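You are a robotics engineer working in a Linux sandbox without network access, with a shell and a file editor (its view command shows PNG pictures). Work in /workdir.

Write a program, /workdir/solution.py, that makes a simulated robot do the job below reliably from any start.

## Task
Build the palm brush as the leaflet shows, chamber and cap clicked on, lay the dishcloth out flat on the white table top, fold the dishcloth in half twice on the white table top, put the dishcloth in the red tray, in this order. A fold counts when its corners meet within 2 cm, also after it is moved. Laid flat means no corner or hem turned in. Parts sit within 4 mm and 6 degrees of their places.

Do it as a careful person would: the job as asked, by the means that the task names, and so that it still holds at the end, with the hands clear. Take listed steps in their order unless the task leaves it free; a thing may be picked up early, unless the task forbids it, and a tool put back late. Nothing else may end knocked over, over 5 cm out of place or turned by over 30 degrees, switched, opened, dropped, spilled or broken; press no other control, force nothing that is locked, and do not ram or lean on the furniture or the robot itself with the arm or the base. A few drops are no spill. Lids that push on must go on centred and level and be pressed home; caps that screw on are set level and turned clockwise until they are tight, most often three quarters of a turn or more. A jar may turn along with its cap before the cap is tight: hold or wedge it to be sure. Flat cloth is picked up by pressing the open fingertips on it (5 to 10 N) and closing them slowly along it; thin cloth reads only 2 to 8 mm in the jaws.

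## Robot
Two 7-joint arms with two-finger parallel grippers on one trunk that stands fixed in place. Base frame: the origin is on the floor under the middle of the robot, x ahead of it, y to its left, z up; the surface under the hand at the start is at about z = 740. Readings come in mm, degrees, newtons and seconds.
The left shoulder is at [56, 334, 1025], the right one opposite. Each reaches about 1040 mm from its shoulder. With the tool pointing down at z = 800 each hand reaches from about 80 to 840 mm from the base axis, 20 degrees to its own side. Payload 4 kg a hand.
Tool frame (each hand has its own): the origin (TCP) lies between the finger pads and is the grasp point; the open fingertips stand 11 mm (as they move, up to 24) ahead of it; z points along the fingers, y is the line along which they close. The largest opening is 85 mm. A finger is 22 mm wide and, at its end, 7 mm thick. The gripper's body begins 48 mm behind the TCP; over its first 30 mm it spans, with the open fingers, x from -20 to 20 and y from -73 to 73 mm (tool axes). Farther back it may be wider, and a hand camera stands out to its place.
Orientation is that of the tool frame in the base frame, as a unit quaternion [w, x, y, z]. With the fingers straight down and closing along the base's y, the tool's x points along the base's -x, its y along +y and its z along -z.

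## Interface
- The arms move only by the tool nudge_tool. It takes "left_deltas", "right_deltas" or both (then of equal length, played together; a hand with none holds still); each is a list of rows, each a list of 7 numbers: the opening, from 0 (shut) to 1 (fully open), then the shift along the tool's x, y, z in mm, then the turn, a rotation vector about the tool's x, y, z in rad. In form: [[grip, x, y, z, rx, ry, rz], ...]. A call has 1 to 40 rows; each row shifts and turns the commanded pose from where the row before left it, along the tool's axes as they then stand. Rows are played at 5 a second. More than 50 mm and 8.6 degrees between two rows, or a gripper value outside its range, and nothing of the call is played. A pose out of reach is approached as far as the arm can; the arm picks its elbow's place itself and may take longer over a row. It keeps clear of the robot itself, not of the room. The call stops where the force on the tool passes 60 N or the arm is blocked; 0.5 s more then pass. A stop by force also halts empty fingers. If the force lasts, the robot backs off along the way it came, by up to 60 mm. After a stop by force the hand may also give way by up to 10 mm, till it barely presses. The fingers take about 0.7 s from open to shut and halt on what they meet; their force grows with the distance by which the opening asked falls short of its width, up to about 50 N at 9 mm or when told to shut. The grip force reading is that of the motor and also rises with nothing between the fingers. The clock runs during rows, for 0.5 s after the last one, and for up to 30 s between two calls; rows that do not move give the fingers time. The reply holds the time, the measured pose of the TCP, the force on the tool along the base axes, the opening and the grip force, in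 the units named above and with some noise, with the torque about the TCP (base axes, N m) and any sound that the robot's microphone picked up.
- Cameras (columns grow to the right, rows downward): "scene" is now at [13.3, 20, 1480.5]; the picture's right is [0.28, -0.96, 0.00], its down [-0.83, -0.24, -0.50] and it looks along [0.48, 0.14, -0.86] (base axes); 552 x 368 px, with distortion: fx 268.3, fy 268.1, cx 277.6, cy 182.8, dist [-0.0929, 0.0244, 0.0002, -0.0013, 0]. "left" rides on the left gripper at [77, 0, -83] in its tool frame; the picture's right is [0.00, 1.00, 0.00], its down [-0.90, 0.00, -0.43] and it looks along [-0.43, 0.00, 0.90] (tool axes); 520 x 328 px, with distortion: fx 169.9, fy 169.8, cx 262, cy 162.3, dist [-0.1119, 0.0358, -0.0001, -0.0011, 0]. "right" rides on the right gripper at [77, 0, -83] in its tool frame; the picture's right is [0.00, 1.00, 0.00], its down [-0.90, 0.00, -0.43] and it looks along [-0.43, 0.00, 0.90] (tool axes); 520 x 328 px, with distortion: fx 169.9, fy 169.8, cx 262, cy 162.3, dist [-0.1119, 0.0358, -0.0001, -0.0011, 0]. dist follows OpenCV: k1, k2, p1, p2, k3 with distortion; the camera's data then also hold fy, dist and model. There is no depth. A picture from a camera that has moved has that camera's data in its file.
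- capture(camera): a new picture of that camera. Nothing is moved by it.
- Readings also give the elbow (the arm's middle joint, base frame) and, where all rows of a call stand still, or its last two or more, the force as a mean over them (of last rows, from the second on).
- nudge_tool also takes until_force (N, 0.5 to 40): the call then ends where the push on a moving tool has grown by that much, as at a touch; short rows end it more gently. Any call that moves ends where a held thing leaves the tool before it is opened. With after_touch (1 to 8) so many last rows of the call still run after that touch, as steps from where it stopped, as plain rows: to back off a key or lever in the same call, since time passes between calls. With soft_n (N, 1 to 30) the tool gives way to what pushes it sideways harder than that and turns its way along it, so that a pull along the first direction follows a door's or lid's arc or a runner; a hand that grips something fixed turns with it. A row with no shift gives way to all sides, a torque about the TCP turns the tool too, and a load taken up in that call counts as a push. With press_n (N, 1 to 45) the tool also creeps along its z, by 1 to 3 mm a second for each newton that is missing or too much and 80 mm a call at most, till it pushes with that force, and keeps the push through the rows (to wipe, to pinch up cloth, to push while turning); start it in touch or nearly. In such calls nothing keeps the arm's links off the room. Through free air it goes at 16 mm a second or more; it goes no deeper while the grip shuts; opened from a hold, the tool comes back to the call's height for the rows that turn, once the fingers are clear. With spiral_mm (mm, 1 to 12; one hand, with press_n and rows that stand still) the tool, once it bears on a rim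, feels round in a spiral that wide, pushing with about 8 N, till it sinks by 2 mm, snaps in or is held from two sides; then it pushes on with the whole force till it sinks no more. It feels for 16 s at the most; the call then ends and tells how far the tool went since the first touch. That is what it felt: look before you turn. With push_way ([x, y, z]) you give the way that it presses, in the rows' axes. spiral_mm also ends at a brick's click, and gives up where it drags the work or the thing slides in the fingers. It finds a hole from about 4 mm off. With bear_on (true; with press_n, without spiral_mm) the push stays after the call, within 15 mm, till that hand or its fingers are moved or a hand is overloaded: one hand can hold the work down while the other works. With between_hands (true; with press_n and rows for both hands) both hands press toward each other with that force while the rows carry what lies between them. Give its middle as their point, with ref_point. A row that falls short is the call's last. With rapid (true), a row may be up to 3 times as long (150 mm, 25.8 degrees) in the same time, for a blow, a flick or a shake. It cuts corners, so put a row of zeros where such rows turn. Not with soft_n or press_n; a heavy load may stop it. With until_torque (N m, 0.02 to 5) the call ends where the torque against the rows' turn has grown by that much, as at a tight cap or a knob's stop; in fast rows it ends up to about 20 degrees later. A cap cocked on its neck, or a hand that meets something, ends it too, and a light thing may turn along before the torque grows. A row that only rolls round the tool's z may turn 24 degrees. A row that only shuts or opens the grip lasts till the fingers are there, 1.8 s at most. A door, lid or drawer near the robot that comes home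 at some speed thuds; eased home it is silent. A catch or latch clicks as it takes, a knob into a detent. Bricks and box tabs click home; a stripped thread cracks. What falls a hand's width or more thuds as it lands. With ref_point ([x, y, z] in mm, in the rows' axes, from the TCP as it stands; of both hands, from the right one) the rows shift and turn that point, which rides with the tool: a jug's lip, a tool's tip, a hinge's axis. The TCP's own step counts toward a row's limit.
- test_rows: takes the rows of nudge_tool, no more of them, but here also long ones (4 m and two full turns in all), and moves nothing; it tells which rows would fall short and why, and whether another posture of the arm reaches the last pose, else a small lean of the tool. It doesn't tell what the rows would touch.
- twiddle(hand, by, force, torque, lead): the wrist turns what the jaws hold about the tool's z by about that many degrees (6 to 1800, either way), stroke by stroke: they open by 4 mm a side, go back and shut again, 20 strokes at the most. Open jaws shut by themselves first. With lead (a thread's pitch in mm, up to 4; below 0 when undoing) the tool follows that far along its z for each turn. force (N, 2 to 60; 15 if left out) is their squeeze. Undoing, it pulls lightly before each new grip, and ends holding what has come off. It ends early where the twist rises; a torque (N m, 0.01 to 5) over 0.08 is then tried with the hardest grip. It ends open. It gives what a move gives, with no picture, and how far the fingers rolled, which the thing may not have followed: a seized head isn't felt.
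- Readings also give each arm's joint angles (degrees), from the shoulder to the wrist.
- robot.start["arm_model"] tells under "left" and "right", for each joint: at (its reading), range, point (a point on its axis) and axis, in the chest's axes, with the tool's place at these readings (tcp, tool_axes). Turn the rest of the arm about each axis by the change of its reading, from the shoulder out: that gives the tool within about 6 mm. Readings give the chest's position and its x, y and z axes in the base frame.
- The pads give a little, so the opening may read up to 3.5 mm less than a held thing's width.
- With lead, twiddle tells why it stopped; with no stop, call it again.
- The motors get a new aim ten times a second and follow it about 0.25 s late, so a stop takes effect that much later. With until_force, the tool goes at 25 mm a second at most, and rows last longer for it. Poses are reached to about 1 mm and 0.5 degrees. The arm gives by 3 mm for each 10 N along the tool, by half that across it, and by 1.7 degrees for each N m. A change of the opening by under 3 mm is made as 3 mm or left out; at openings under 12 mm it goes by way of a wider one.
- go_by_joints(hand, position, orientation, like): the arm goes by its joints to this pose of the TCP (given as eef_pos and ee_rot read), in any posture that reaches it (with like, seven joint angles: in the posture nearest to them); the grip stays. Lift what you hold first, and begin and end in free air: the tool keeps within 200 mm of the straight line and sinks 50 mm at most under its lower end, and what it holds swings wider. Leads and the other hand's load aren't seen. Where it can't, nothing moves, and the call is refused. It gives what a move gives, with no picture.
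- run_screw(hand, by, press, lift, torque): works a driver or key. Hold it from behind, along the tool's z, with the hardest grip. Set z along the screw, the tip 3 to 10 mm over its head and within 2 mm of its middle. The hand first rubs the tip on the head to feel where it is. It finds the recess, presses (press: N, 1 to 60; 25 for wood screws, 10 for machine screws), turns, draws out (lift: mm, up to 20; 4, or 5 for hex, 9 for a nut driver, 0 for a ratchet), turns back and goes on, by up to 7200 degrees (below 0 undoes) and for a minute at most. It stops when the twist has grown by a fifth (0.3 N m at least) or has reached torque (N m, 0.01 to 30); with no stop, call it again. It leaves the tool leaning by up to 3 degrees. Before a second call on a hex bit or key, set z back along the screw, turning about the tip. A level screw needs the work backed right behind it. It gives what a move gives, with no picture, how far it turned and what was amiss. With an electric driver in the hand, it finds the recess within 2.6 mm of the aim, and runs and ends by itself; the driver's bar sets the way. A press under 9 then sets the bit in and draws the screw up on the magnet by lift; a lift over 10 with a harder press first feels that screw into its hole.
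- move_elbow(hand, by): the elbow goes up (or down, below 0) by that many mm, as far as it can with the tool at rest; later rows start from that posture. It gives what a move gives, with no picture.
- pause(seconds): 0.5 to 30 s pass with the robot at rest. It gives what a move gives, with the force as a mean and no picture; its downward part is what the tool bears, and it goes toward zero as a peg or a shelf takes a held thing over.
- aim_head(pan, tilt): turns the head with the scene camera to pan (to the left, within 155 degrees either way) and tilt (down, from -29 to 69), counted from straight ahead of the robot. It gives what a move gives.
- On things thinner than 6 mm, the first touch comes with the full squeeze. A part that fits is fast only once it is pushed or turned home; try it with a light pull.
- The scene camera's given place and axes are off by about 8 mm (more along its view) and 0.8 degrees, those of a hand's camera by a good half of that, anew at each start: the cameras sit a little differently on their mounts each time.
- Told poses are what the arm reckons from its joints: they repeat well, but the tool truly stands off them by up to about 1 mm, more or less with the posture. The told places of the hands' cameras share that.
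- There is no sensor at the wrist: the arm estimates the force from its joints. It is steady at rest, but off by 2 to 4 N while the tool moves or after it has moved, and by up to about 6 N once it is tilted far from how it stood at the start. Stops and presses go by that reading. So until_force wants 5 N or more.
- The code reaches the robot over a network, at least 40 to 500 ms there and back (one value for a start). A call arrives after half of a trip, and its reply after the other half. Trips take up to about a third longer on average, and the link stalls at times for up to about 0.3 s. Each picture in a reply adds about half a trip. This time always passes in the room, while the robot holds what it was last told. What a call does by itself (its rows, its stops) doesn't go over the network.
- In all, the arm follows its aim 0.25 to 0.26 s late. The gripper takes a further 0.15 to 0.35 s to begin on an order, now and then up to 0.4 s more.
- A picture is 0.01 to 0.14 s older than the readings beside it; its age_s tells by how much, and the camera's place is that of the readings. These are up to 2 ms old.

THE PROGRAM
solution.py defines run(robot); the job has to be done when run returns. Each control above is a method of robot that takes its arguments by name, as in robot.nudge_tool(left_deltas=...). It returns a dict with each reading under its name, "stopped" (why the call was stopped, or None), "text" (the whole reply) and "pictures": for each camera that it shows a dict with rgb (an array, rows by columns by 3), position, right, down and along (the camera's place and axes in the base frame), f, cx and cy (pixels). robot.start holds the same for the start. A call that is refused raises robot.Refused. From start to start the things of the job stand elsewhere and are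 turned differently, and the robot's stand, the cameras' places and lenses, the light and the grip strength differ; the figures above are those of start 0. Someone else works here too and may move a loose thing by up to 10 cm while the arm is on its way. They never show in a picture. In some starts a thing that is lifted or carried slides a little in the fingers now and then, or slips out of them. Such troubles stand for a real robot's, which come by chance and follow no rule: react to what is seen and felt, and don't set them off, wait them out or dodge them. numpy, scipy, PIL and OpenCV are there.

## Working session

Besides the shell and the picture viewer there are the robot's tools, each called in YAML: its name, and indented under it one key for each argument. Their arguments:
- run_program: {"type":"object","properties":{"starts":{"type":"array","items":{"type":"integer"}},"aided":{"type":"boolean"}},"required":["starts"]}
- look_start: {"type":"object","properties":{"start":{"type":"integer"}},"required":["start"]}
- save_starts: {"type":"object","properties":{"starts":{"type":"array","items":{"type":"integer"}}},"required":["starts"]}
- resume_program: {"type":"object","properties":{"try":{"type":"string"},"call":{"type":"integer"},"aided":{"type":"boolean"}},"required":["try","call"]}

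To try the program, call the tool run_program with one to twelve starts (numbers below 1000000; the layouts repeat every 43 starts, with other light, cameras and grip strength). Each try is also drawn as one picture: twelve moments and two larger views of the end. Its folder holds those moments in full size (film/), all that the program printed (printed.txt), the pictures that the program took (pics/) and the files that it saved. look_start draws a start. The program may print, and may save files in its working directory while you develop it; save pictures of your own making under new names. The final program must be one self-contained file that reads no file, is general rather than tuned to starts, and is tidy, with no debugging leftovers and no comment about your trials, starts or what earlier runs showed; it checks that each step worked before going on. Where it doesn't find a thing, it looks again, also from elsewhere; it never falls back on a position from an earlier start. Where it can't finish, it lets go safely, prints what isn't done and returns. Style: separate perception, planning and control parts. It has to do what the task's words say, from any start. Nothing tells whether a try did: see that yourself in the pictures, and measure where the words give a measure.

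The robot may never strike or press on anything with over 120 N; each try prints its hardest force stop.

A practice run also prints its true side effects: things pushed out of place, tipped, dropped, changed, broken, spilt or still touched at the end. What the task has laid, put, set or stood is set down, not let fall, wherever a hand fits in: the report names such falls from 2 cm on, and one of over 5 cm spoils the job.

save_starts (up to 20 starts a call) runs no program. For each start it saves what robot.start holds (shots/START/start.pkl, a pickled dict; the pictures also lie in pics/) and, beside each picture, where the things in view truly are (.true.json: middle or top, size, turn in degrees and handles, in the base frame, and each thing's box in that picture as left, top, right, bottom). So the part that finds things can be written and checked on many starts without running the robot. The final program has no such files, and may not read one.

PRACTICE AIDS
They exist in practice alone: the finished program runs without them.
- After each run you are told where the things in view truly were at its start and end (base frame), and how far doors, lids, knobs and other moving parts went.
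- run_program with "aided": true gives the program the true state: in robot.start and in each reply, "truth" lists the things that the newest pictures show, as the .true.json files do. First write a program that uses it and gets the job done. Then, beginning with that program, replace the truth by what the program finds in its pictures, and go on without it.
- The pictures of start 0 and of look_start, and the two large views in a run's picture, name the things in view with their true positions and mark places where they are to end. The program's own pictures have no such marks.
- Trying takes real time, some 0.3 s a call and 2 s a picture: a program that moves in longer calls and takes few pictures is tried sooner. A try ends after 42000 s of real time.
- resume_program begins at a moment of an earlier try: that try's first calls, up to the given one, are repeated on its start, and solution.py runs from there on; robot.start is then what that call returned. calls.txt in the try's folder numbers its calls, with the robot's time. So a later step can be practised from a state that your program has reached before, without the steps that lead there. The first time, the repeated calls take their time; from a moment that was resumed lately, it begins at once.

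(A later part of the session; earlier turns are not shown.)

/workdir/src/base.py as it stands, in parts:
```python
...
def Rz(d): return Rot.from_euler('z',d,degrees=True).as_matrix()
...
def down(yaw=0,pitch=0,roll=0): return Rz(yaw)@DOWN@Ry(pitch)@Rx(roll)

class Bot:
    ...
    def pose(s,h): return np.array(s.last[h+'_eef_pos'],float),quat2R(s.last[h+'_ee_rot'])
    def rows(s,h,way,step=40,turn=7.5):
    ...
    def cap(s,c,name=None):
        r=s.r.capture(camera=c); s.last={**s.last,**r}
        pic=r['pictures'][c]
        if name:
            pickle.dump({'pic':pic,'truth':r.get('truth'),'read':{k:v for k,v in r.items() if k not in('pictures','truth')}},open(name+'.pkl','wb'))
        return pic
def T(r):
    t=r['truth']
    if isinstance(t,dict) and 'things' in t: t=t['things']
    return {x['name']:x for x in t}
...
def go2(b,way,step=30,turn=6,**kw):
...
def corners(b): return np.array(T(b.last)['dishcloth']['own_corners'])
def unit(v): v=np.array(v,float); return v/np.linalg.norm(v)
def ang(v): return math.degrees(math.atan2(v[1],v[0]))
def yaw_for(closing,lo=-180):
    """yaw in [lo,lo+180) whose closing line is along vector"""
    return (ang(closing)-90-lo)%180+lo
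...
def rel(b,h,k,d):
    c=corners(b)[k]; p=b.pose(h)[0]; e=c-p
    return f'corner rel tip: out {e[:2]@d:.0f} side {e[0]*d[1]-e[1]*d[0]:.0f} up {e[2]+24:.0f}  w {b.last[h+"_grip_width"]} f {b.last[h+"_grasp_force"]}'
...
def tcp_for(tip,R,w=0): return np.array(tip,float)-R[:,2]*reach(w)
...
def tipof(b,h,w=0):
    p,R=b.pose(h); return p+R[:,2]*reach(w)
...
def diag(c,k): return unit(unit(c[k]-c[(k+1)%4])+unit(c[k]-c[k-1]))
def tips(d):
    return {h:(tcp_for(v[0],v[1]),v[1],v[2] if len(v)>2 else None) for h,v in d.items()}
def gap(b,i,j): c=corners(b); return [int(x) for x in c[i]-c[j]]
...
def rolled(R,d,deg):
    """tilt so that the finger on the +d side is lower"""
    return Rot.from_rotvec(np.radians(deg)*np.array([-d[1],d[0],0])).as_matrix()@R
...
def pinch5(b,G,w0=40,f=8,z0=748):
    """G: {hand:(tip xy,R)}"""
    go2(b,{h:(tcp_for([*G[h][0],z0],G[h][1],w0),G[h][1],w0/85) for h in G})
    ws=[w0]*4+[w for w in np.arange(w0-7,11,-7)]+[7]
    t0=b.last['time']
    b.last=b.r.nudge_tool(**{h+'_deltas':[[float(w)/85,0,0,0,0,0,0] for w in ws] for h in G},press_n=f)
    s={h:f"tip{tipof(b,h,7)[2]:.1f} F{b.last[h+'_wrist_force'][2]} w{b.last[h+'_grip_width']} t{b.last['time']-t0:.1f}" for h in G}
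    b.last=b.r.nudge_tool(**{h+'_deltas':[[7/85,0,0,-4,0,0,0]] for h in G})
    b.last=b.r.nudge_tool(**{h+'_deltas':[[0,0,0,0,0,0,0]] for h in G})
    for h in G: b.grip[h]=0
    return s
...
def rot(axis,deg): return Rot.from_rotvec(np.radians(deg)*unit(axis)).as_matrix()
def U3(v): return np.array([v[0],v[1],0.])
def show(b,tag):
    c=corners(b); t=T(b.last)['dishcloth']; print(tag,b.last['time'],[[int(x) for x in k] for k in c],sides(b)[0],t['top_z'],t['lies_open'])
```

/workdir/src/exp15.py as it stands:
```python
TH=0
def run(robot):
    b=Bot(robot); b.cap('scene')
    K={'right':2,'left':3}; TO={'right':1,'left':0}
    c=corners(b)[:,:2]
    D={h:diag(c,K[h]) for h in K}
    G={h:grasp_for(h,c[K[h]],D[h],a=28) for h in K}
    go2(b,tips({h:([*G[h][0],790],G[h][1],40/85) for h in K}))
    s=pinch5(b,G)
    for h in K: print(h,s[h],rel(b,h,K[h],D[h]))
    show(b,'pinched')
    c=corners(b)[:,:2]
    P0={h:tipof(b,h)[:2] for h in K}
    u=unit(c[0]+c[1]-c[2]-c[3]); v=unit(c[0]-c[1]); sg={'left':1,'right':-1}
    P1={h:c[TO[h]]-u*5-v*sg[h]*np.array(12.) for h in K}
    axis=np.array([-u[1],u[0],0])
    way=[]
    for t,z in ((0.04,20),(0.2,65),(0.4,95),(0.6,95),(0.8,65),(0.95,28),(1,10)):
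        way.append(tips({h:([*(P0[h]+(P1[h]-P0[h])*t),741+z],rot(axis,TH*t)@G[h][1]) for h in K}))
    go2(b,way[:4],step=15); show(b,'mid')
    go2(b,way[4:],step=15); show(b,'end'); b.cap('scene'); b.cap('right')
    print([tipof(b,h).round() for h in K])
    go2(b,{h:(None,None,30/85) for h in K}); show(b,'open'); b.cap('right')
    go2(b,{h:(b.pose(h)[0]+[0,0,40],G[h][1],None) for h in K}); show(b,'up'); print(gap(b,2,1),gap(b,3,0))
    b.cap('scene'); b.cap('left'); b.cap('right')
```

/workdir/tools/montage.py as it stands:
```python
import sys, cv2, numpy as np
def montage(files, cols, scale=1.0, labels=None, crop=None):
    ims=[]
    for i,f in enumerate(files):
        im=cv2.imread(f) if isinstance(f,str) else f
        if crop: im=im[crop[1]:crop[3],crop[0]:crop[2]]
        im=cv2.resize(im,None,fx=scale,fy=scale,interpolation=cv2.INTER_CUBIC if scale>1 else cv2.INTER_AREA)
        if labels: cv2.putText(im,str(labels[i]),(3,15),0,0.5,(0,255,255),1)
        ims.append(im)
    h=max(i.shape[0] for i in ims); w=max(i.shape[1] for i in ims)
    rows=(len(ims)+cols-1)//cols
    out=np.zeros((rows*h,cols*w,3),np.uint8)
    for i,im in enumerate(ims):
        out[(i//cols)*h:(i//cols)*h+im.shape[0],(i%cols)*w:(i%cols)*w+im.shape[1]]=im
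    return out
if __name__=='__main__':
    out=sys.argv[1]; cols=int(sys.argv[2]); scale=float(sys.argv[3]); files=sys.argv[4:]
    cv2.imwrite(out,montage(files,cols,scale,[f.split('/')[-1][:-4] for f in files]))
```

```bash
cd /workdir
sed -i 's/G={h:grasp_for(h,c\[K\[h\]\],D\[h\],a=28) for h in K}/G={h:grasp_for(h,c[K[h]],D[h],36,46,2) for h in K}/; s/s=pinch5(b,G)/s=pinch5(b,G,46)/' src/exp15.py && sed -i 's/\[\[7\/85,0,0,-4,0,0,0\]\] for h in G/[[7\/85,0,0,-2.5,0,0,0]] for h in G/' src/base.py && cat src/base.py src/exp15.py > solution.py
```

```text
(no output)
```

resume_program:
  try: "020_start40"
  call: 31
  aided: true

```text
start 40: the program ran to its end; ended at 85 s after 16 calls; force stops 0; side effects: none; picture: runs/024_start40/film.png
truly, at the start (base frame, mm): drip dish middle [612.0, 316.0, 756.0], turned -161.0 degrees; drain grid middle [578.0, 12.0, 748.0], turned -63.0 degrees; bristle head middle [674.0, 144.0, 758.0], turned -109.0 degrees; soap chamber middle [594.0, 148.0, 759.0], turned -110.0 degrees; push cap middle [485.0, 209.0, 750.0], turned -12.0 degrees; dishcloth middle [545.0, -224.0, 758.0], its own corners [[465.0, -197.0, 742.0], [527.0, -297.0, 741.0], [671.0, -293.0, 744.0], [565.0, -74.0, 741.0]], 40% lying open; white table top top [610.0, 150.0, 740.0], turned 90.0 degrees; set tray top [363.0, 21.0, 744.0], turned -106.0 degrees; sandal soap middle [455.0, 315.0, 749.0], turned -81.0 degrees; rose soap middle [370.0, 315.0, 749.0], turned -95.0 degrees; sampler box right back ear middle [511.0, 414.0, 741.0], turned to 0.0 degrees (shut 90.0, open 0.0); sampler box right side middle [422.0, 414.0, 741.0], turned to -0.0 degrees (shut 90.0, open 0.0); sampler box right lid wing middle [598.0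, 425.0, 741.0], turned to 0.0 degrees (shut 90.0, open 0.0); sampler box right front ear middle [332.0, 414.0, 741.0], turned to -0.0 degrees (shut 90.0, open 0.0); red tray middle [363.0, 21.0, 754.0], turned -106.0 degrees; sampler box back wall middle [512.0, 520.0, 741.0], turned to -0.0 degrees (shut 90.0, open 0.0)
truly, at the end (base frame, mm): drip dish middle [612.0, 316.0, 756.0], turned -161.0 degrees; drain grid middle [578.0, 12.0, 748.0], turned -63.0 degrees; bristle head middle [674.0, 144.0, 758.0], turned -109.0 degrees; soap chamber middle [594.0, 148.0, 759.0], turned -110.0 degrees; push cap middle [485.0, 209.0, 750.0], turned -12.0 degrees; dishcloth middle [399.0, -256.0, 743.0], its own corners [[336.0, -112.0, 741.0], [357.0, -402.0, 741.0], [386.0, -403.0, 748.0], [365.0, -123.0, 744.0]], 43% lying open; white table top top [610.0, 150.0, 740.0], turned 90.0 degrees; set tray top [363.0, 21.0, 744.0], turned -106.0 degrees; red tray middle [363.0, 21.0, 754.0], turned -106.0 degrees; sweeper cover middle [580.0, -680.0, 757.0], turned -90.0 degrees; rose soap middle [370.0, 315.0, 749.0], turned -95.0 degrees; dust pan middle [705.0, -680.0, 756.0], turned -90.0 degrees; sandal soap middle [455.0, 315.0, 749.0], turned -81.0 degrees
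truly, parts that move: sampler box right back ear turns from 90 (shut) to 0 (open) degrees: 0 at the start, 0 to 0 on the way, 0 at the end; sampler box right side turns from 90 (shut) to 0 (open) degrees: -0 at the start, -0 to -0 on the way, -0 at the end; sampler box right lid wing turns from 90 (shut) to 0 (open) degrees: 0 at the start, 0 to 0 on the way, 0 at the end; sampler box right front ear turns from 90 (shut) to 0 (open) degrees: -0 at the start, -0 to -0 on the way, -0 at the end; sampler box back wall turns from 90 (shut) to 0 (open) degrees: -0 at the start, -0 to -0 on the way, -0 at the end
right tip741.6 F9.4 w2.4 t4.5 corner rel tip: out -0 side -1 up -1  w 2.0 f 35.9
left tip741.4 F8.7 w6.5 t4.5 corner rel tip: out -0 side 5 up -0  w 2.0 f 41.0
pinched 72.0 [[345, -110, 741], [365, -402, 741], [631, -379, 741], [621, -115, 741]] [292, 266, 264, 276] 753.0 0.98
mid 76.0 [[344, -110, 741], [363, -402, 741], [474, -385, 832], [461, -121, 833]] [292, 144, 264, 149] 844.0 0.51
end 78.8 [[339, -108, 741], [361, -401, 741], [370, -389, 750], [354, -124, 751]] [293, 17, 265, 24] 763.0 0.43
[array([ 369., -391.,  751.]), array([ 351., -122.,  752.])]
open 81.9 [[336, -112, 741], [356, -401, 741], [379, -398, 749], [365, -123, 744]] [289, 24, 275, 31] 759.0 0.43
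up 83.4 [[336, -112, 741], [357, -402, 741], [386, -403, 748], [365, -123, 744]] [290, 29, 280, 31] 757.0 0.43
[29, -1, 7] [29, -11, 3]
```

```bash
cd /workdir && python tools/montage.py v/a.png 3 1.1 $(ls runs/024_start40/pics/*.png | tail -6); tail -12 runs/024_start40/calls.txt
```

```text
36 70.7 s nudge_tool
37 72.0 s nudge_tool
38 76.0 s nudge_tool
39 78.8 s nudge_tool
40 79.1 s capture
41 79.4 s capture
42 81.9 s nudge_tool
43 82.2 s capture
44 83.4 s nudge_tool
45 83.7 s capture
46 84.0 s capture
47 84.4 s capture
```

View /workdir/v/a.png

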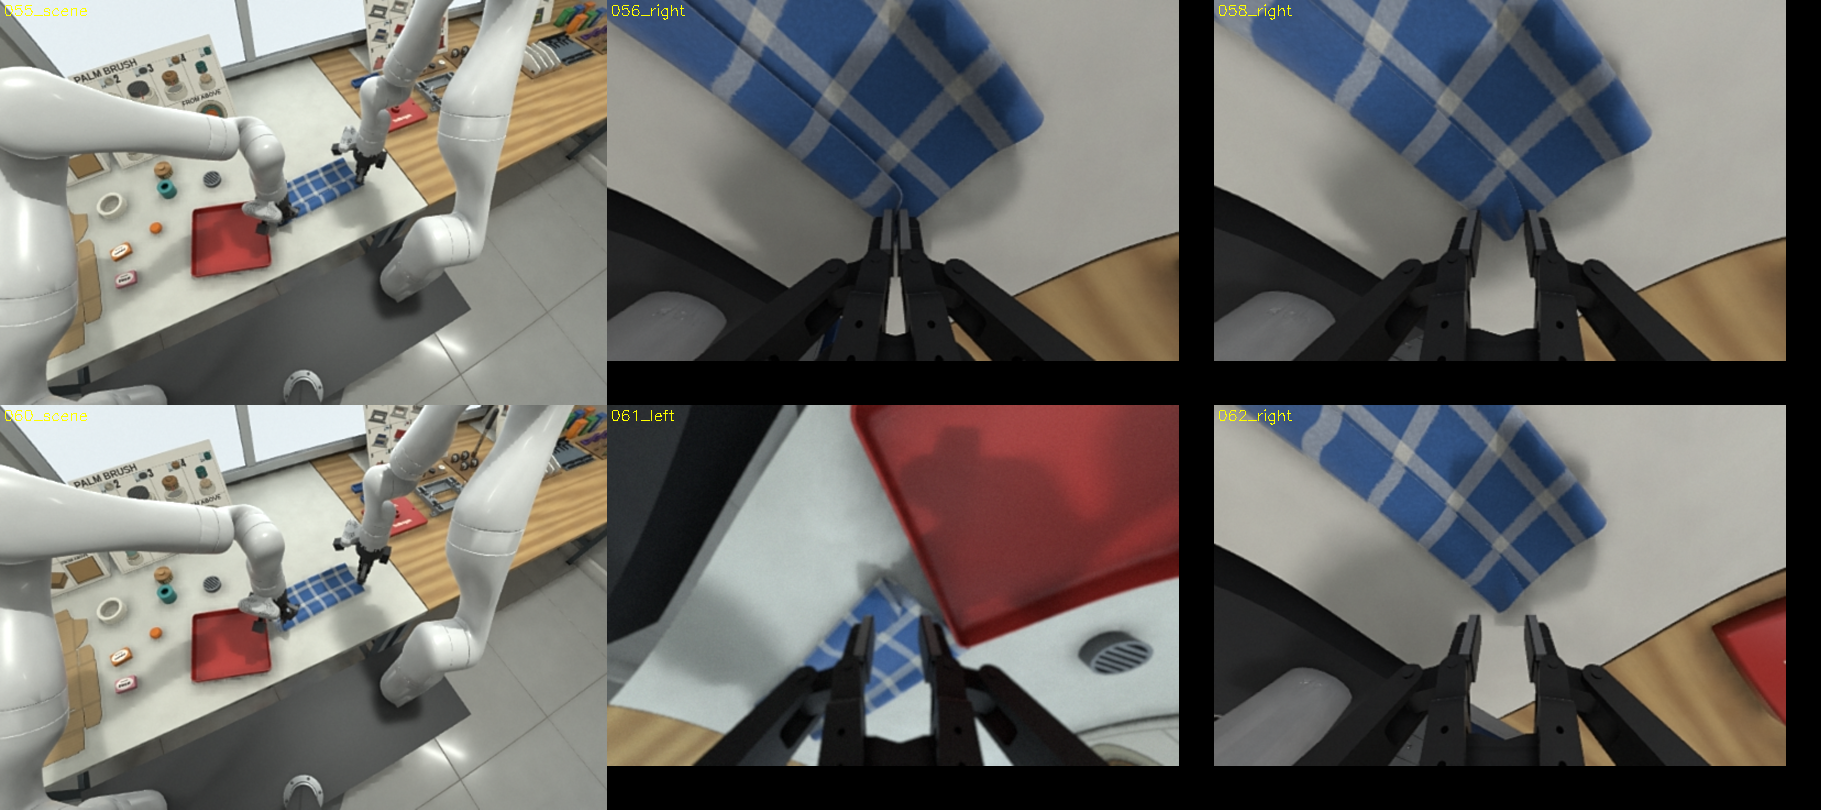

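```bash
cd /workdir
cat >> src/base.py <<'EOF'
def grasp_yaw(c,d,yaw,a=36,w0=46,roll=2,pitch=0):
    """yaw: wanted yaw (nearest one that closes along d is taken)"""
    P=np.array(c[:2])-d*(a-w0/2); return P,rolled(down(yaw_for(d,yaw-90),pitch),d,roll)
def turn_over(R,D,d2,t,theta):
    a=(ang(-d2)-ang(D)+180)%360-180
    Y=Rz(a*t); o=Y@U3(D)
    return rot([o[1],-o[0],0],theta*t)@Y@R
EOF
cat > src/exp19.py <<'EOF'
TH=47
def run(robot):
    b=Bot(robot); b.cap('scene')
    K={'right':2,'left':3}; TO={'right':1,'left':0}
    c=corners(b)[:,:2]
    D={h:diag(c,K[h]) for h in K}; D2={h:diag(c,TO[h]) for h in K}
    G={h:grasp_yaw(c[K[h]],D[h],{'right':-135,'left':135}[h]) for h in K}
    go2(b,{'left':(b.pose('left')[0]+[0,0,60],down(45),None)},turn=8)
    go2(b,tips({h:([*G[h][0],790],G[h][1],40/85) for h in K}),turn=8)
    s=pinch5(b,G,46)
    for h in K: print(h,s[h],rel(b,h,K[h],D[h]))
    show(b,'pinched')
    c=corners(b)[:,:2]
    P0={h:tipof(b,h)[:2] for h in K}
    u=unit(c[0]+c[1]-c[2]-c[3]); v=unit(c[0]-c[1]); sg={'left':1,'right':-1}
    P1={h:c[TO[h]]-D2[h]*20 for h in K}
    way=[]
    for t,z in ((0.04,20),(0.2,65),(0.4,95),(0.6,95),(0.8,65),(0.95,28),(1,12)):
        way.append(tips({h:([*(P0[h]+(P1[h]-P0[h])*t),741+z],turn_over(G[h][1],D[h],D2[h],t,TH)) for h in K}))
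    go2(b,way[:4],step=15); show(b,'mid')
    go2(b,way[4:],step=15); show(b,'end'); b.cap('scene'); b.cap('right')
    print([tipof(b,h).round() for h in K])
    go2(b,{h:(None,None,22/85) for h in K}); show(b,'open'); b.cap('right')
    go2(b,{h:(b.pose(h)[0]+U3(D2[h])*45+[0,0,14 if h=='left' else 0],None,None) for h in K},step=8); show(b,'out')
    go2(b,{h:(b.pose(h)[0]-U3(D2[h])*45+[0,0,60],turn_over(G[h][1],D[h],D2[h],1,0),None) for h in K}); show(b,'up'); print(gap(b,2,1),gap(b,3,0))
    b.cap('scene'); b.cap('left'); b.cap('right')
EOF
cat src/base.py src/exp19.py > solution.py
```

```text
(no output)
```

resume_program:
  try: "020_start40"
  call: 31
  aided: true

```text
start 40: the program ran to its end; ended at 96 s after 18 calls; force stops 0; side effects: none; picture: runs/025_start40/film.png
truly, at the start (base frame, mm): drip dish middle [612.0, 316.0, 756.0], turned -161.0 degrees; drain grid middle [578.0, 12.0, 748.0], turned -63.0 degrees; bristle head middle [674.0, 144.0, 758.0], turned -109.0 degrees; soap chamber middle [594.0, 148.0, 759.0], turned -110.0 degrees; push cap middle [485.0, 209.0, 750.0], turned -12.0 degrees; dishcloth middle [545.0, -224.0, 758.0], its own corners [[465.0, -197.0, 742.0], [527.0, -297.0, 741.0], [671.0, -293.0, 744.0], [565.0, -74.0, 741.0]], 40% lying open; white table top top [610.0, 150.0, 740.0], turned 90.0 degrees; set tray top [363.0, 21.0, 744.0], turned -106.0 degrees; sandal soap middle [455.0, 315.0, 749.0], turned -81.0 degrees; rose soap middle [370.0, 315.0, 749.0], turned -95.0 degrees; sampler box right back ear middle [511.0, 414.0, 741.0], turned to 0.0 degrees (shut 90.0, open 0.0); sampler box right side middle [422.0, 414.0, 741.0], turned to -0.0 degrees (shut 90.0, open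 0.0); sampler box right lid wing middle [598.0, 425.0, 741.0], turned to 0.0 degrees (shut 90.0, open 0.0); sampler box right front ear middle [332.0, 414.0, 741.0], turned to -0.0 degrees (shut 90.0, open 0.0); red tray middle [363.0, 21.0, 754.0], turned -106.0 degrees; sampler box back wall middle [512.0, 520.0, 741.0], turned to -0.0 degrees (shut 90.0, open 0.0)
truly, at the end (base frame, mm): drip dish middle [612.0, 316.0, 756.0], turned -161.0 degrees; drain grid middle [578.0, 12.0, 748.0], turned -63.0 degrees; bristle head middle [674.0, 144.0, 758.0], turned -109.0 degrees; soap chamber middle [594.0, 148.0, 759.0], turned -110.0 degrees; push cap middle [485.0, 209.0, 750.0], turned -12.0 degrees; dishcloth middle [410.0, -250.0, 742.0], its own corners [[339.0, -107.0, 741.0], [363.0, -400.0, 741.0], [347.0, -398.0, 748.0], [334.0, -120.0, 751.0]], 52% lying open; white table top top [610.0, 150.0, 740.0], turned 90.0 degrees; set tray top [332.0, 54.0, 744.0], turned -108.0 degrees; red tray middle [332.0, 54.0, 754.0], turned -108.0 degrees; sweeper cover middle [580.0, -680.0, 757.0], turned -90.0 degrees; rose soap middle [370.0, 315.0, 749.0], turned -95.0 degrees; dust pan middle [705.0, -680.0, 756.0], turned -90.0 degrees; sandal soap middle [455.0, 315.0, 749.0], turned -81.0 degrees
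truly, parts that move: sampler box right back ear turns from 90 (shut) to 0 (open) degrees: 0 at the start, 0 to 0 on the way, 0 at the end; sampler box right side turns from 90 (shut) to 0 (open) degrees: -0 at the start, -0 to -0 on the way, -0 at the end; sampler box right lid wing turns from 90 (shut) to 0 (open) degrees: 0 at the start, 0 to 0 on the way, 0 at the end; sampler box right front ear turns from 90 (shut) to 0 (open) degrees: -0 at the start, -0 to -0 on the way, -0 at the end; sampler box back wall turns from 90 (shut) to 0 (open) degrees: -0 at the start, -0 to -0 on the way, -0 at the end
right tip741.8 F6.9 w7.1 t5.7 corner rel tip: out -0 side -2 up -1  w 1.5 f 33.8
left tip741.1 F10.4 w7.1 t5.7 corner rel tip: out -1 side 3 up -0  w 2.0 f 33.0
pinched 78.4 [[343, -110, 741], [364, -403, 741], [631, -379, 741], [620, -114, 741]] [293, 268, 265, 277] 753.0 0.98
mid 82.4 [[342, -110, 741], [363, -403, 741], [476, -381, 833], [461, -122, 832]] [293, 147, 259, 150] 848.0 0.51
end 86.9 [[339, -108, 741], [364, -402, 741], [375, -387, 754], [357, -124, 758]] [295, 22, 263, 29] 765.0 0.46
[array([ 378., -390.,  754.]), array([ 360., -121.,  757.])]
open 89.9 [[340, -107, 741], [362, -399, 741], [368, -395, 750], [352, -127, 768]] [292, 11, 269, 35] 768.0 0.48
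out 92.1 [[339, -107, 741], [363, -400, 741], [347, -398, 748], [334, -120, 751]] [293, 17, 278, 17] 754.0 0.52
up 94.6 [[339, -107, 741], [363, -400, 741], [347, -398, 748], [334, -120, 751]] [293, 17, 278, 17] 754.0 0.52
[-16, 2, 7] [-5, -13, 10]
```

```bash
cd /workdir && python tools/montage.py v/a.png 3 1.1 $(ls runs/025_start40/pics/*.png | tail -6); tail -12 runs/025_start40/calls.txt
```

```text
38 78.4 s nudge_tool
39 82.4 s nudge_tool
40 86.9 s nudge_tool
41 87.2 s capture
42 87.5 s capture
43 89.9 s nudge_tool
44 90.1 s capture
45 92.1 s nudge_tool
46 94.6 s nudge_tool
47 94.9 s capture
48 95.2 s capture
49 95.6 s capture
```

View /workdir/v/a.png

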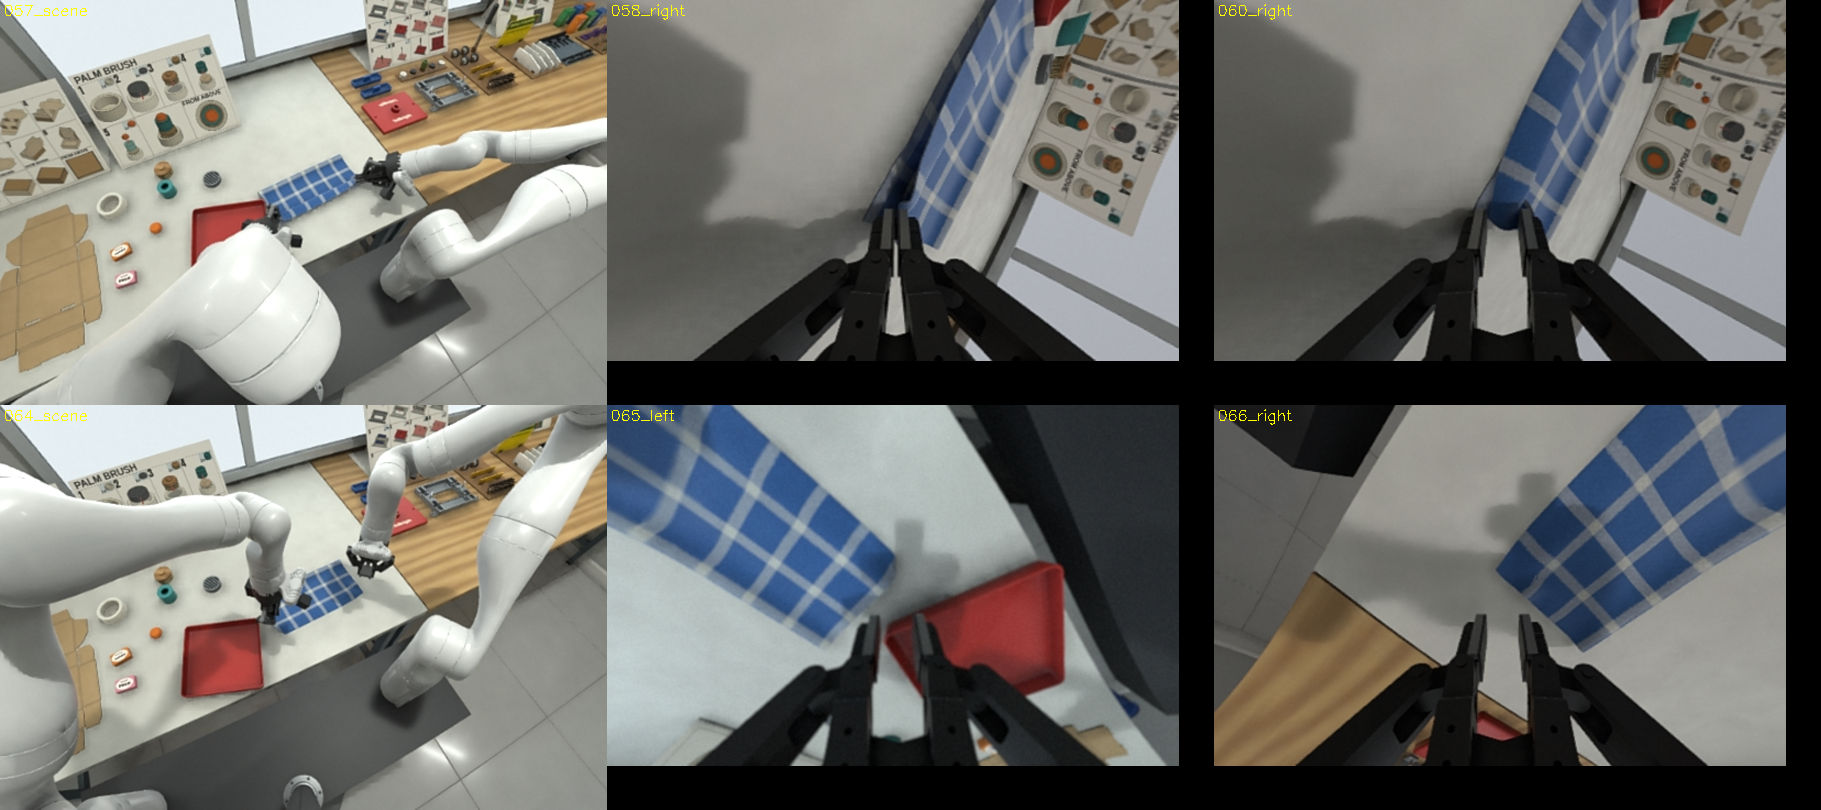

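```bash
cd /workdir
cat >> src/base.py <<'EOF'
def pinch6(b,G,w0,thick,f=8):
    """G: {hand:(tip xy,R level,d)}; roll keeps the outer finger on the table"""
    def ro(w): return math.degrees(math.asin(min(thick/(w+7),0.22)))
    R={h:rolled(G[h][1],G[h][2],ro(w0)) for h in G}
    go2(b,{h:(tcp_for([*G[h][0],745+thick],R[h],w0),R[h],w0/85) for h in G})
    ws=[w0]*4+[w for w in np.arange(w0-7,11+thick,-7)]+[4+2*thick]; rows={}
    for h in G:
        d=G[h][2]; ax=R[h].T@[-d[1],d[0],0]; wp=w0; rr=[]
        for w in ws:
            a=math.radians(ro(max(w,22))-ro(max(wp,22))); rv=ax*a; wp=w
            sh=-np.cross(rv,[0,0,22])
            rr.append([float(w)/85,*map(float,sh),*map(float,rv)])
        rows[h+'_deltas']=rr
    b.last=b.r.nudge_tool(**rows,press_n=f)
    s={h:f"tip{tipof(b,h,7)[2]:.1f} F{b.last[h+'_wrist_force'][2]} w{b.last[h+'_grip_width']}" for h in G}
    b.last=b.r.nudge_tool(**{h+'_deltas':[[ws[-1]/85,0,0,-2.5,0,0,0]] for h in G})
    b.last=b.r.nudge_tool(**{h+'_deltas':[[0,0,0,0,0,0,0]] for h in G})
    for h in G: b.grip[h]=0; s[h]+=f" > w{b.last[h+'_grip_width']} f{b.last[h+'_grasp_force']}"
    return s
def spread(b):
    c=corners(b); return max(np.linalg.norm(p-q) for p in c for q in c).round(), max(np.linalg.norm((p-q)[:2]) for p in c for q in c).round()
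EOF
cat > src/exp20.py <<'EOF'
TH=45
def run(robot):
    b=Bot(robot); b.cap('scene'); h='right'
    go2(b,{'left':([400,250,1000],None,None),'right':(b.pose(h)[0]+[0,0,60],None,None)},step=45)
    c=corners(b)[:,:2]; A=(c[0]+c[3])/2; B=(c[1]+c[2])/2; u=unit(A-B); n=np.array([u[1],-u[0]])
    E=B+n*62; Tg=A+n*62; D=-u; w0=50; a=38
    R=down(yaw_for(D,-100)); P=E-D*(a-w0/2)
    go2(b,tips({h:([*P,800],R,w0/85)}),turn=8)
    print(pinch6(b,{h:(P,R,D)},w0,3.4)); show(b,'pinched'); b.cap(h)
    P0=tipof(b,h)[:2]; P1=Tg-u*32; way=[]
    for t,z in ((0.04,20),(0.2,65),(0.4,95),(0.6,95),(0.8,65),(0.95,30),(1,16)):
        way.append(tips({h:([*(P0+(P1-P0)*t),741+z],turn_over(R,D,u,t,TH))}))
    go2(b,way[:4],step=15); show(b,'mid'); b.cap('scene')
    go2(b,way[4:],step=15); show(b,'end'); b.cap('scene')
    go2(b,{h:(None,None,26/85)}); show(b,'open')
    go2(b,{h:(b.pose(h)[0]+U3(u)*45+[0,0,12],None,None)},step=8); show(b,'out')
    go2(b,{h:(b.pose(h)[0]-U3(u)*90+[0,0,110],R,None)}); show(b,'up'); print(spread(b))
    b.cap('scene'); b.cap('right')
EOF
cat src/base.py src/exp20.py > solution.py
```

```text
(no output)
```

resume_program:
  try: "025_start40"
  call: 46
  aided: true

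```text
start 40: the program ran to its end; ended at 125 s after 17 calls; force stops 0; side effects: none; picture: runs/026_start40/film.png
truly, at the start (base frame, mm): drip dish middle [612.0, 316.0, 756.0], turned -161.0 degrees; drain grid middle [578.0, 12.0, 748.0], turned -63.0 degrees; bristle head middle [674.0, 144.0, 758.0], turned -109.0 degrees; soap chamber middle [594.0, 148.0, 759.0], turned -110.0 degrees; push cap middle [485.0, 209.0, 750.0], turned -12.0 degrees; dishcloth middle [545.0, -224.0, 758.0], its own corners [[465.0, -197.0, 742.0], [527.0, -297.0, 741.0], [671.0, -293.0, 744.0], [565.0, -74.0, 741.0]], 40% lying open; white table top top [610.0, 150.0, 740.0], turned 90.0 degrees; set tray top [363.0, 21.0, 744.0], turned -106.0 degrees; sandal soap middle [455.0, 315.0, 749.0], turned -81.0 degrees; rose soap middle [370.0, 315.0, 749.0], turned -95.0 degrees; sampler box right back ear middle [511.0, 414.0, 741.0], turned to 0.0 degrees (shut 90.0, open 0.0); sampler box right side middle [422.0, 414.0, 741.0], turned to -0.0 degrees (shut 90.0, open 0.0); sampler box right lid wing middle [598.0, 425.0, 741.0], turned to 0.0 degrees (shut 90.0, open 0.0); sampler box right front ear middle [332.0, 414.0, 741.0], turned to -0.0 degrees (shut 90.0, open 0.0); red tray middle [363.0, 21.0, 754.0], turned -106.0 degrees; sampler box back wall middle [512.0, 520.0, 741.0], turned to -0.0 degrees (shut 90.0, open 0.0)
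truly, at the end (base frame, mm): drip dish middle [612.0, 316.0, 756.0], turned -161.0 degrees; drain grid middle [578.0, 12.0, 748.0], turned -63.0 degrees; bristle head middle [674.0, 144.0, 758.0], turned -109.0 degrees; soap chamber middle [594.0, 148.0, 759.0], turned -110.0 degrees; push cap middle [485.0, 209.0, 750.0], turned -12.0 degrees; dishcloth middle [401.0, -202.0, 746.0], its own corners [[339.0, -107.0, 741.0], [320.0, -293.0, 741.0], [336.0, -130.0, 746.0], [333.0, -120.0, 751.0]], 34% lying open; white table top top [610.0, 150.0, 740.0], turned 90.0 degrees; set tray top [328.0, 80.0, 744.0], turned -107.0 degrees; rose soap middle [370.0, 315.0, 749.0], turned -95.0 degrees; sandal soap middle [455.0, 315.0, 749.0], turned -81.0 degrees; red tray middle [328.0, 80.0, 754.0], turned -107.0 degrees; sampler box right side middle [422.0, 414.0, 741.0], turned to -0.0 degrees (shut 90.0, open 0.0); sampler box right front ear middle [332.0, 414.0, 741.0], turned to -0.0 degrees (shut 90.0, open 0.0); sampler box right back ear middle [511.0, 414.0, 741.0], turned to 0.0 degrees (shut 90.0, open 0.0); sampler box right lid wing middle [598.0, 425.0, 741.0], turned to 0.0 degrees (shut 90.0, open 0.0); sampler box middle [422.0, 520.0, 741.0], turned -90.0 degrees
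truly, parts that move: sampler box right back ear turns from 90 (shut) to 0 (open) degrees: 0 at the start, 0 to 0 on the way, 0 at the end; sampler box right side turns from 90 (shut) to 0 (open) degrees: -0 at the start, -0 to -0 on the way, -0 at the end; sampler box right lid wing turns from 90 (shut) to 0 (open) degrees: 0 at the start, 0 to 0 on the way, 0 at the end; sampler box right front ear turns from 90 (shut) to 0 (open) degrees: -0 at the start, -0 to -0 on the way, -0 at the end; sampler box back wall turns from 90 (shut) to 0 (open) degrees: -0 at the start, -0 to -0 on the way, -0 at the end
{'right': 'tip741.6 F8.6 w11.6 > w2.7 f10.3'}
pinched 110.3 [[339, -107, 741], [372, -396, 741], [353, -401, 747], [334, -120, 751]] [290, 20, 281, 17] 759.0 0.51
mid 114.4 [[339, -107, 741], [340, -342, 754], [352, -201, 820], [334, -120, 751]] [235, 156, 107, 17] 848.0 0.4
end 117.7 [[339, -107, 741], [324, -294, 741], [335, -129, 746], [333, -120, 751]] [187, 165, 10, 17] 777.0 0.33
open 119.6 [[339, -107, 741], [320, -293, 741], [336, -129, 746], [333, -120, 751]] [186, 164, 10, 17] 776.0 0.34
out 121.5 [[339, -107, 741], [320, -293, 741], [336, -130, 746], [333, -120, 751]] [186, 163, 11, 17] 776.0 0.34
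up 124.0 [[339, -107, 741], [320, -293, 741], [336, -130, 746], [333, -120, 751]] [186, 163, 11, 17] 776.0 0.34
(np.float64(187.0), np.float64(187.0))
```

```bash
cd /workdir && python tools/montage.py v/a.png 3 1.1 $(ls runs/026_start40/pics/*.png | tail -5); tail -4 runs/026_start40/calls.txt
```

```text
60 121.5 s nudge_tool
61 124.0 s nudge_tool
62 124.2 s capture
63 124.6 s capture
```

View /workdir/v/a.png

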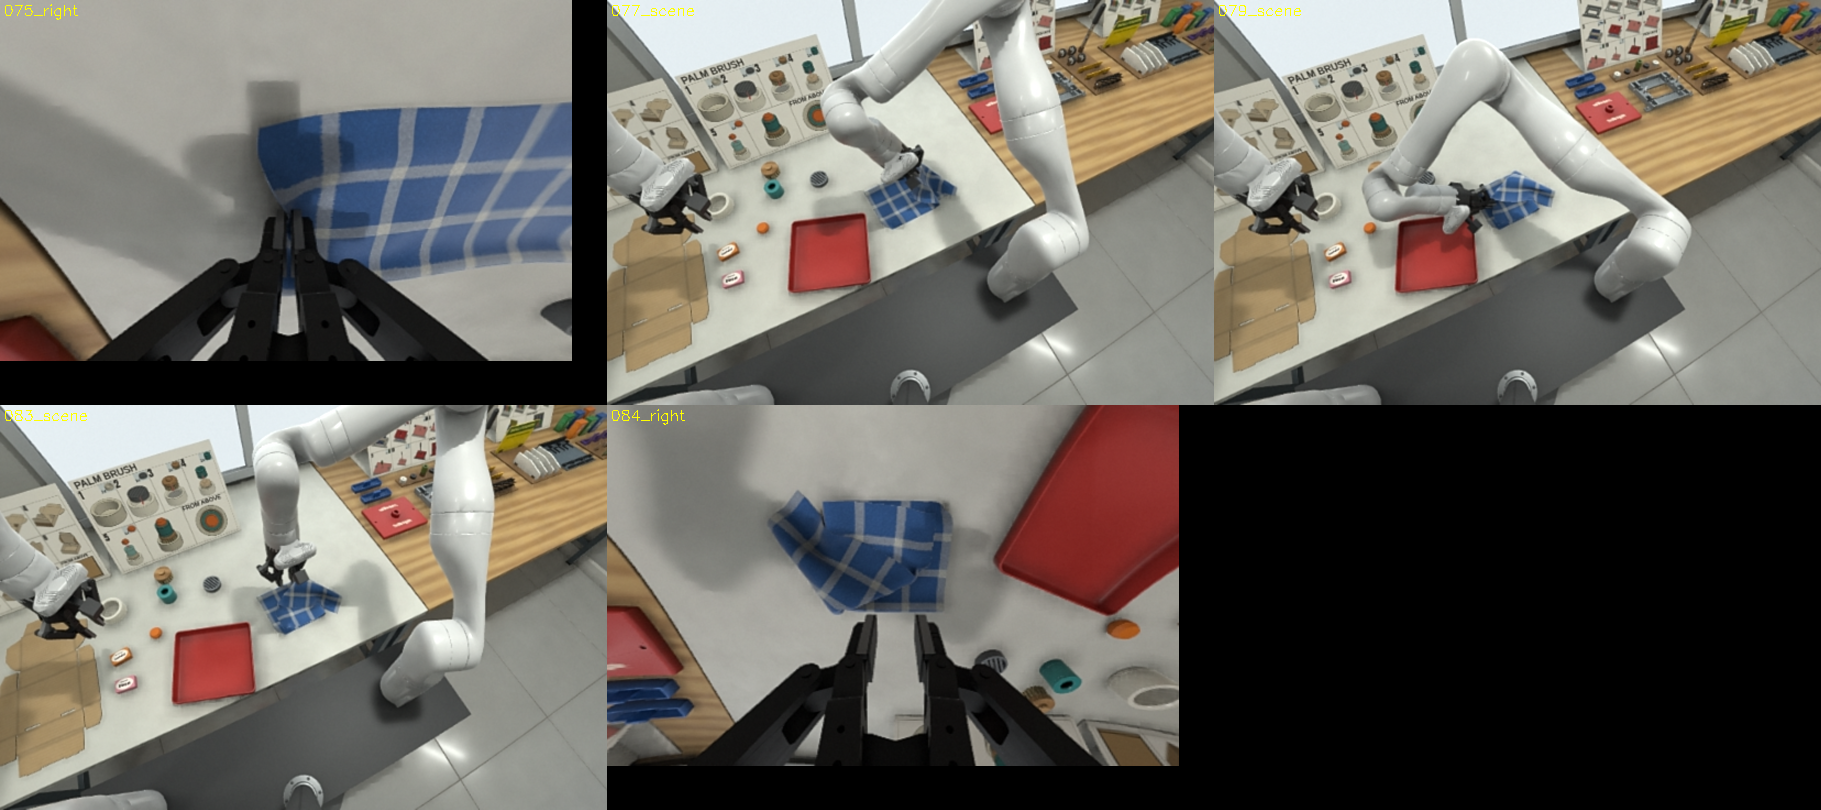

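```bash
cd /workdir
cat > src/exp21.py <<'EOF'
VAR={'on':(60,40,0,10),'hard':(38,48,3.0,20),'on2':(50,32,0,15),'mid':(38,48,2.0,10)}
def run(robot):
    b=Bot(robot); b.cap('scene')
    K={'right':(1,2),'left':(0,3)}
    for name in ('hard','on','mid','on2','hard','on'):
        a,w0,roll,f=VAR[name]
        c=corners(b)[:,:2]; u=unit(c[0]+c[3]-c[1]-c[2]); n=np.array([u[1],-u[0]])
        D={'right':unit(-u-n),'left':unit(u-n)}
        C={h:(c[K[h][0]]+c[K[h][1]])/2 for h in K}
        G={h:grasp_yaw(C[h],D[h],{'right':-45,'left':45}[h],a,w0,roll) for h in K}
        go2(b,tips({h:([*G[h][0],790],G[h][1],w0/85) for h in K}),turn=8,step=45)
        go2(b,{h:(tcp_for([*G[h][0],748],G[h][1],w0),G[h][1],w0/85) for h in G})
        ws=[w0]*4+[w for w in np.arange(w0-7,14,-7)]+[10]
        b.last=b.r.nudge_tool(**{h+'_deltas':[[float(w)/85,0,0,0,0,0,0] for w in ws] for h in G},press_n=f)
        zt={h:tipof(b,h,10)[2] for h in K}
        for h in K: b.cap(h)
        b.last=b.r.nudge_tool(**{h+'_deltas':[[10/85,0,0,-f*.3,0,0,0]] for h in G})
        b.last=b.r.nudge_tool(**{h+'_deltas':[[0,0,0,0,0,0,0]] for h in G})
        for h in K: b.grip[h]=0
        P={h:tipof(b,h)[:2] for h in K}
        go2(b,tips({h:([*(P[h]-D[h]*5),772],G[h][1]) for h in K}),step=15)
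        out=[]
        for h in K:
            e=[corners(b)[k]-tipof(b,h) for k in K[h]]; out.append(f"{h[0]} z{zt[h]:.1f} w{b.last[h+'_grip_width']} f{b.last[h+'_grasp_force']:.0f} "+' '.join(f"({x[:2]@D[h]:.0f},{x[2]:.0f})" for x in e))
            b.cap(h)
        go2(b,tips({h:([*(P[h]+D[h]*3),748],G[h][1]) for h in K}),step=15)
        go2(b,{h:(None,None,36/85) for h in K})
        go2(b,tips({h:([*(P[h]+D[h]*3),785],G[h][1]) for h in K})); g1=(gap(b,2,1),gap(b,3,0))
        go2(b,tips({h:([*(P[h]+D[h]*0),785],G[h][1],0) for h in K}))
        go2(b,tips({h:([*(P[h]+D[h]*0),747],G[h][1],0) for h in K}),step=8)
        b.last=robot.nudge_tool(**{h+'_deltas':[[0]*7]*4 for h in K},press_n=15)
        go2(b,{h:(b.pose(h)[0]+[0,0,40],None,None) for h in K})
        print(name,out,g1,gap(b,2,1),gap(b,3,0),T(b.last)['dishcloth']['lies_open'])
    b.cap('scene')
EOF
cat src/base.py src/exp21.py > solution.py
```

```text
(no output)
```

resume_program:
  try: "025_start40"
  call: 46
  aided: true

```text
start 40: the program ran to its end; ended at 251 s after 104 calls; force stops 0; side effects: none; picture: runs/027_start40/film.png
truly, at the start (base frame, mm): drip dish middle [612.0, 316.0, 756.0], turned -161.0 degrees; drain grid middle [578.0, 12.0, 748.0], turned -63.0 degrees; bristle head middle [674.0, 144.0, 758.0], turned -109.0 degrees; soap chamber middle [594.0, 148.0, 759.0], turned -110.0 degrees; push cap middle [485.0, 209.0, 750.0], turned -12.0 degrees; dishcloth middle [545.0, -224.0, 758.0], its own corners [[465.0, -197.0, 742.0], [527.0, -297.0, 741.0], [671.0, -293.0, 744.0], [565.0, -74.0, 741.0]], 40% lying open; white table top top [610.0, 150.0, 740.0], turned 90.0 degrees; set tray top [363.0, 21.0, 744.0], turned -106.0 degrees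; sandal soap middle [455.0, 315.0, 749.0], turned -81.0 degrees; rose soap middle [370.0, 315.0, 749.0], turned -95.0 degrees; sampler box right back ear middle [511.0, 414.0, 741.0], turned to 0.0 degrees (shut 90.0, open 0.0); sampler box right side middle [422.0, 414.0, 741.0], turned to -0.0 degrees (shut 90.0, open 0.0); sampler box right lid wing middle [598.0, 425.0, 741.0], turned to 0.0 degrees (shut 90.0, open 0.0); sampler box right front ear middle [332.0, 414.0, 741.0], turned to -0.0 degrees (shut 90.0, open 0.0); red tray middle [363.0, 21.0, 754.0], turned -106.0 degrees; sampler box back wall middle [512.0, 520.0, 741.0], turned to -0.0 degrees (shut 90.0, open 0.0)
truly, at the end (base frame, mm): drip dish middle [612.0, 316.0, 756.0], turned -161.0 degrees; drain grid middle [578.0, 12.0, 748.0], turned -63.0 degrees; bristle head middle [674.0, 144.0, 758.0], turned -109.0 degrees; soap chamber middle [594.0, 148.0, 759.0], turned -110.0 degrees; push cap middle [485.0, 209.0, 750.0], turned -12.0 degrees; dishcloth middle [357.0, -266.0, 742.0], its own corners [[308.0, -122.0, 741.0], [307.0, -407.0, 741.0], [283.0, -410.0, 741.0], [307.0, -150.0, 742.0]], 54% lying open; white table top top [610.0, 150.0, 740.0], turned 90.0 degrees; set tray top [332.0, 54.0, 744.0], turned -108.0 degrees; red tray middle [332.0, 54.0, 754.0], turned -108.0 degrees; sweeper cover middle [580.0, -680.0, 757.0], turned -90.0 degrees
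truly, parts that move: sampler box right back ear turns from 90 (shut) to 0 (open) degrees: 0 at the start, 0 to 0 on the way, 0 at the end; sampler box right side turns from 90 (shut) to 0 (open) degrees: -0 at the start, -0 to -0 on the way, -0 at the end; sampler box right lid wing turns from 90 (shut) to 0 (open) degrees: 0 at the start, 0 to 0 on the way, 0 at the end; sampler box right front ear turns from 90 (shut) to 0 (open) degrees: -0 at the start, -0 to -0 on the way, -0 at the end; sampler box back wall turns from 90 (shut) to 0 (open) degrees: -0 at the start, -0 to -0 on the way, -0 at the end
hard ['r z741.4 w2.7 f6 (2,-4) (1,12)', 'l z741.0 w3.2 f7 (0,0) (1,10)'] ([-20, 1, 13], [-10, -15, 4]) [-19, 1, 8] [-9, -12, 10] 0.53
on ['r z742.6 w0.0 f2 (29,-31) (47,-26)', 'l z742.1 w2.0 f21 (46,-28) (31,-21)'] ([-23, -4, 5], [-3, -21, 0]) [-24, -4, 5] [-3, -20, 0] 0.53
mid ['r z741.9 w3.2 f12 (2,-1) (1,7)', 'l z741.5 w3.2 f45 (1,0) (1,1)'] ([-28, -6, 0], [-1, -24, 2]) [-26, -2, 0] [0, -26, 2] 0.53
on2 ['r z742.4 w1.2 f18 (30,-31) (36,-31)', 'l z742.7 w2.0 f20 (39,-28) (15,-26)'] ([-27, -5, 0], [6, -28, 1]) [-26, -5, 0] [1, -25, 2] 0.54
hard ['r z741.5 w3.2 f13 (1,2) (1,1)', 'l z740.9 w3.2 f44 (1,-2) (1,8)'] ([-29, -4, 0], [-1, -17, 3]) [-27, 0, 0] [0, -24, 2] 0.54
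on ['r z742.5 w2.0 f17 (40,-31) (33,-26)', 'l z742.7 w2.0 f20 (39,-29) (6,-28)'] ([-18, -4, 0], [1, -29, 1]) [-24, -3, 0] [-1, -28, 1] 0.54
```

```bash
cd /workdir && python - <<'EOF'
import sys,glob,cv2
sys.path.insert(0,'tools')
from montage import montage
r=sorted(glob.glob('runs/027_start40/pics/*right.png'))[-12:]; l=sorted(glob.glob('runs/027_start40/pics/*left.png'))[-12:]
f=r[0::2]+r[1::2]+l[0::2]+l[1::2]
cv2.imwrite('v/a.png',montage(f,6,1.8,[x[-13:-4] for x in f],crop=(192,130,332,250)))
EOF
```

```text
(no output)
```

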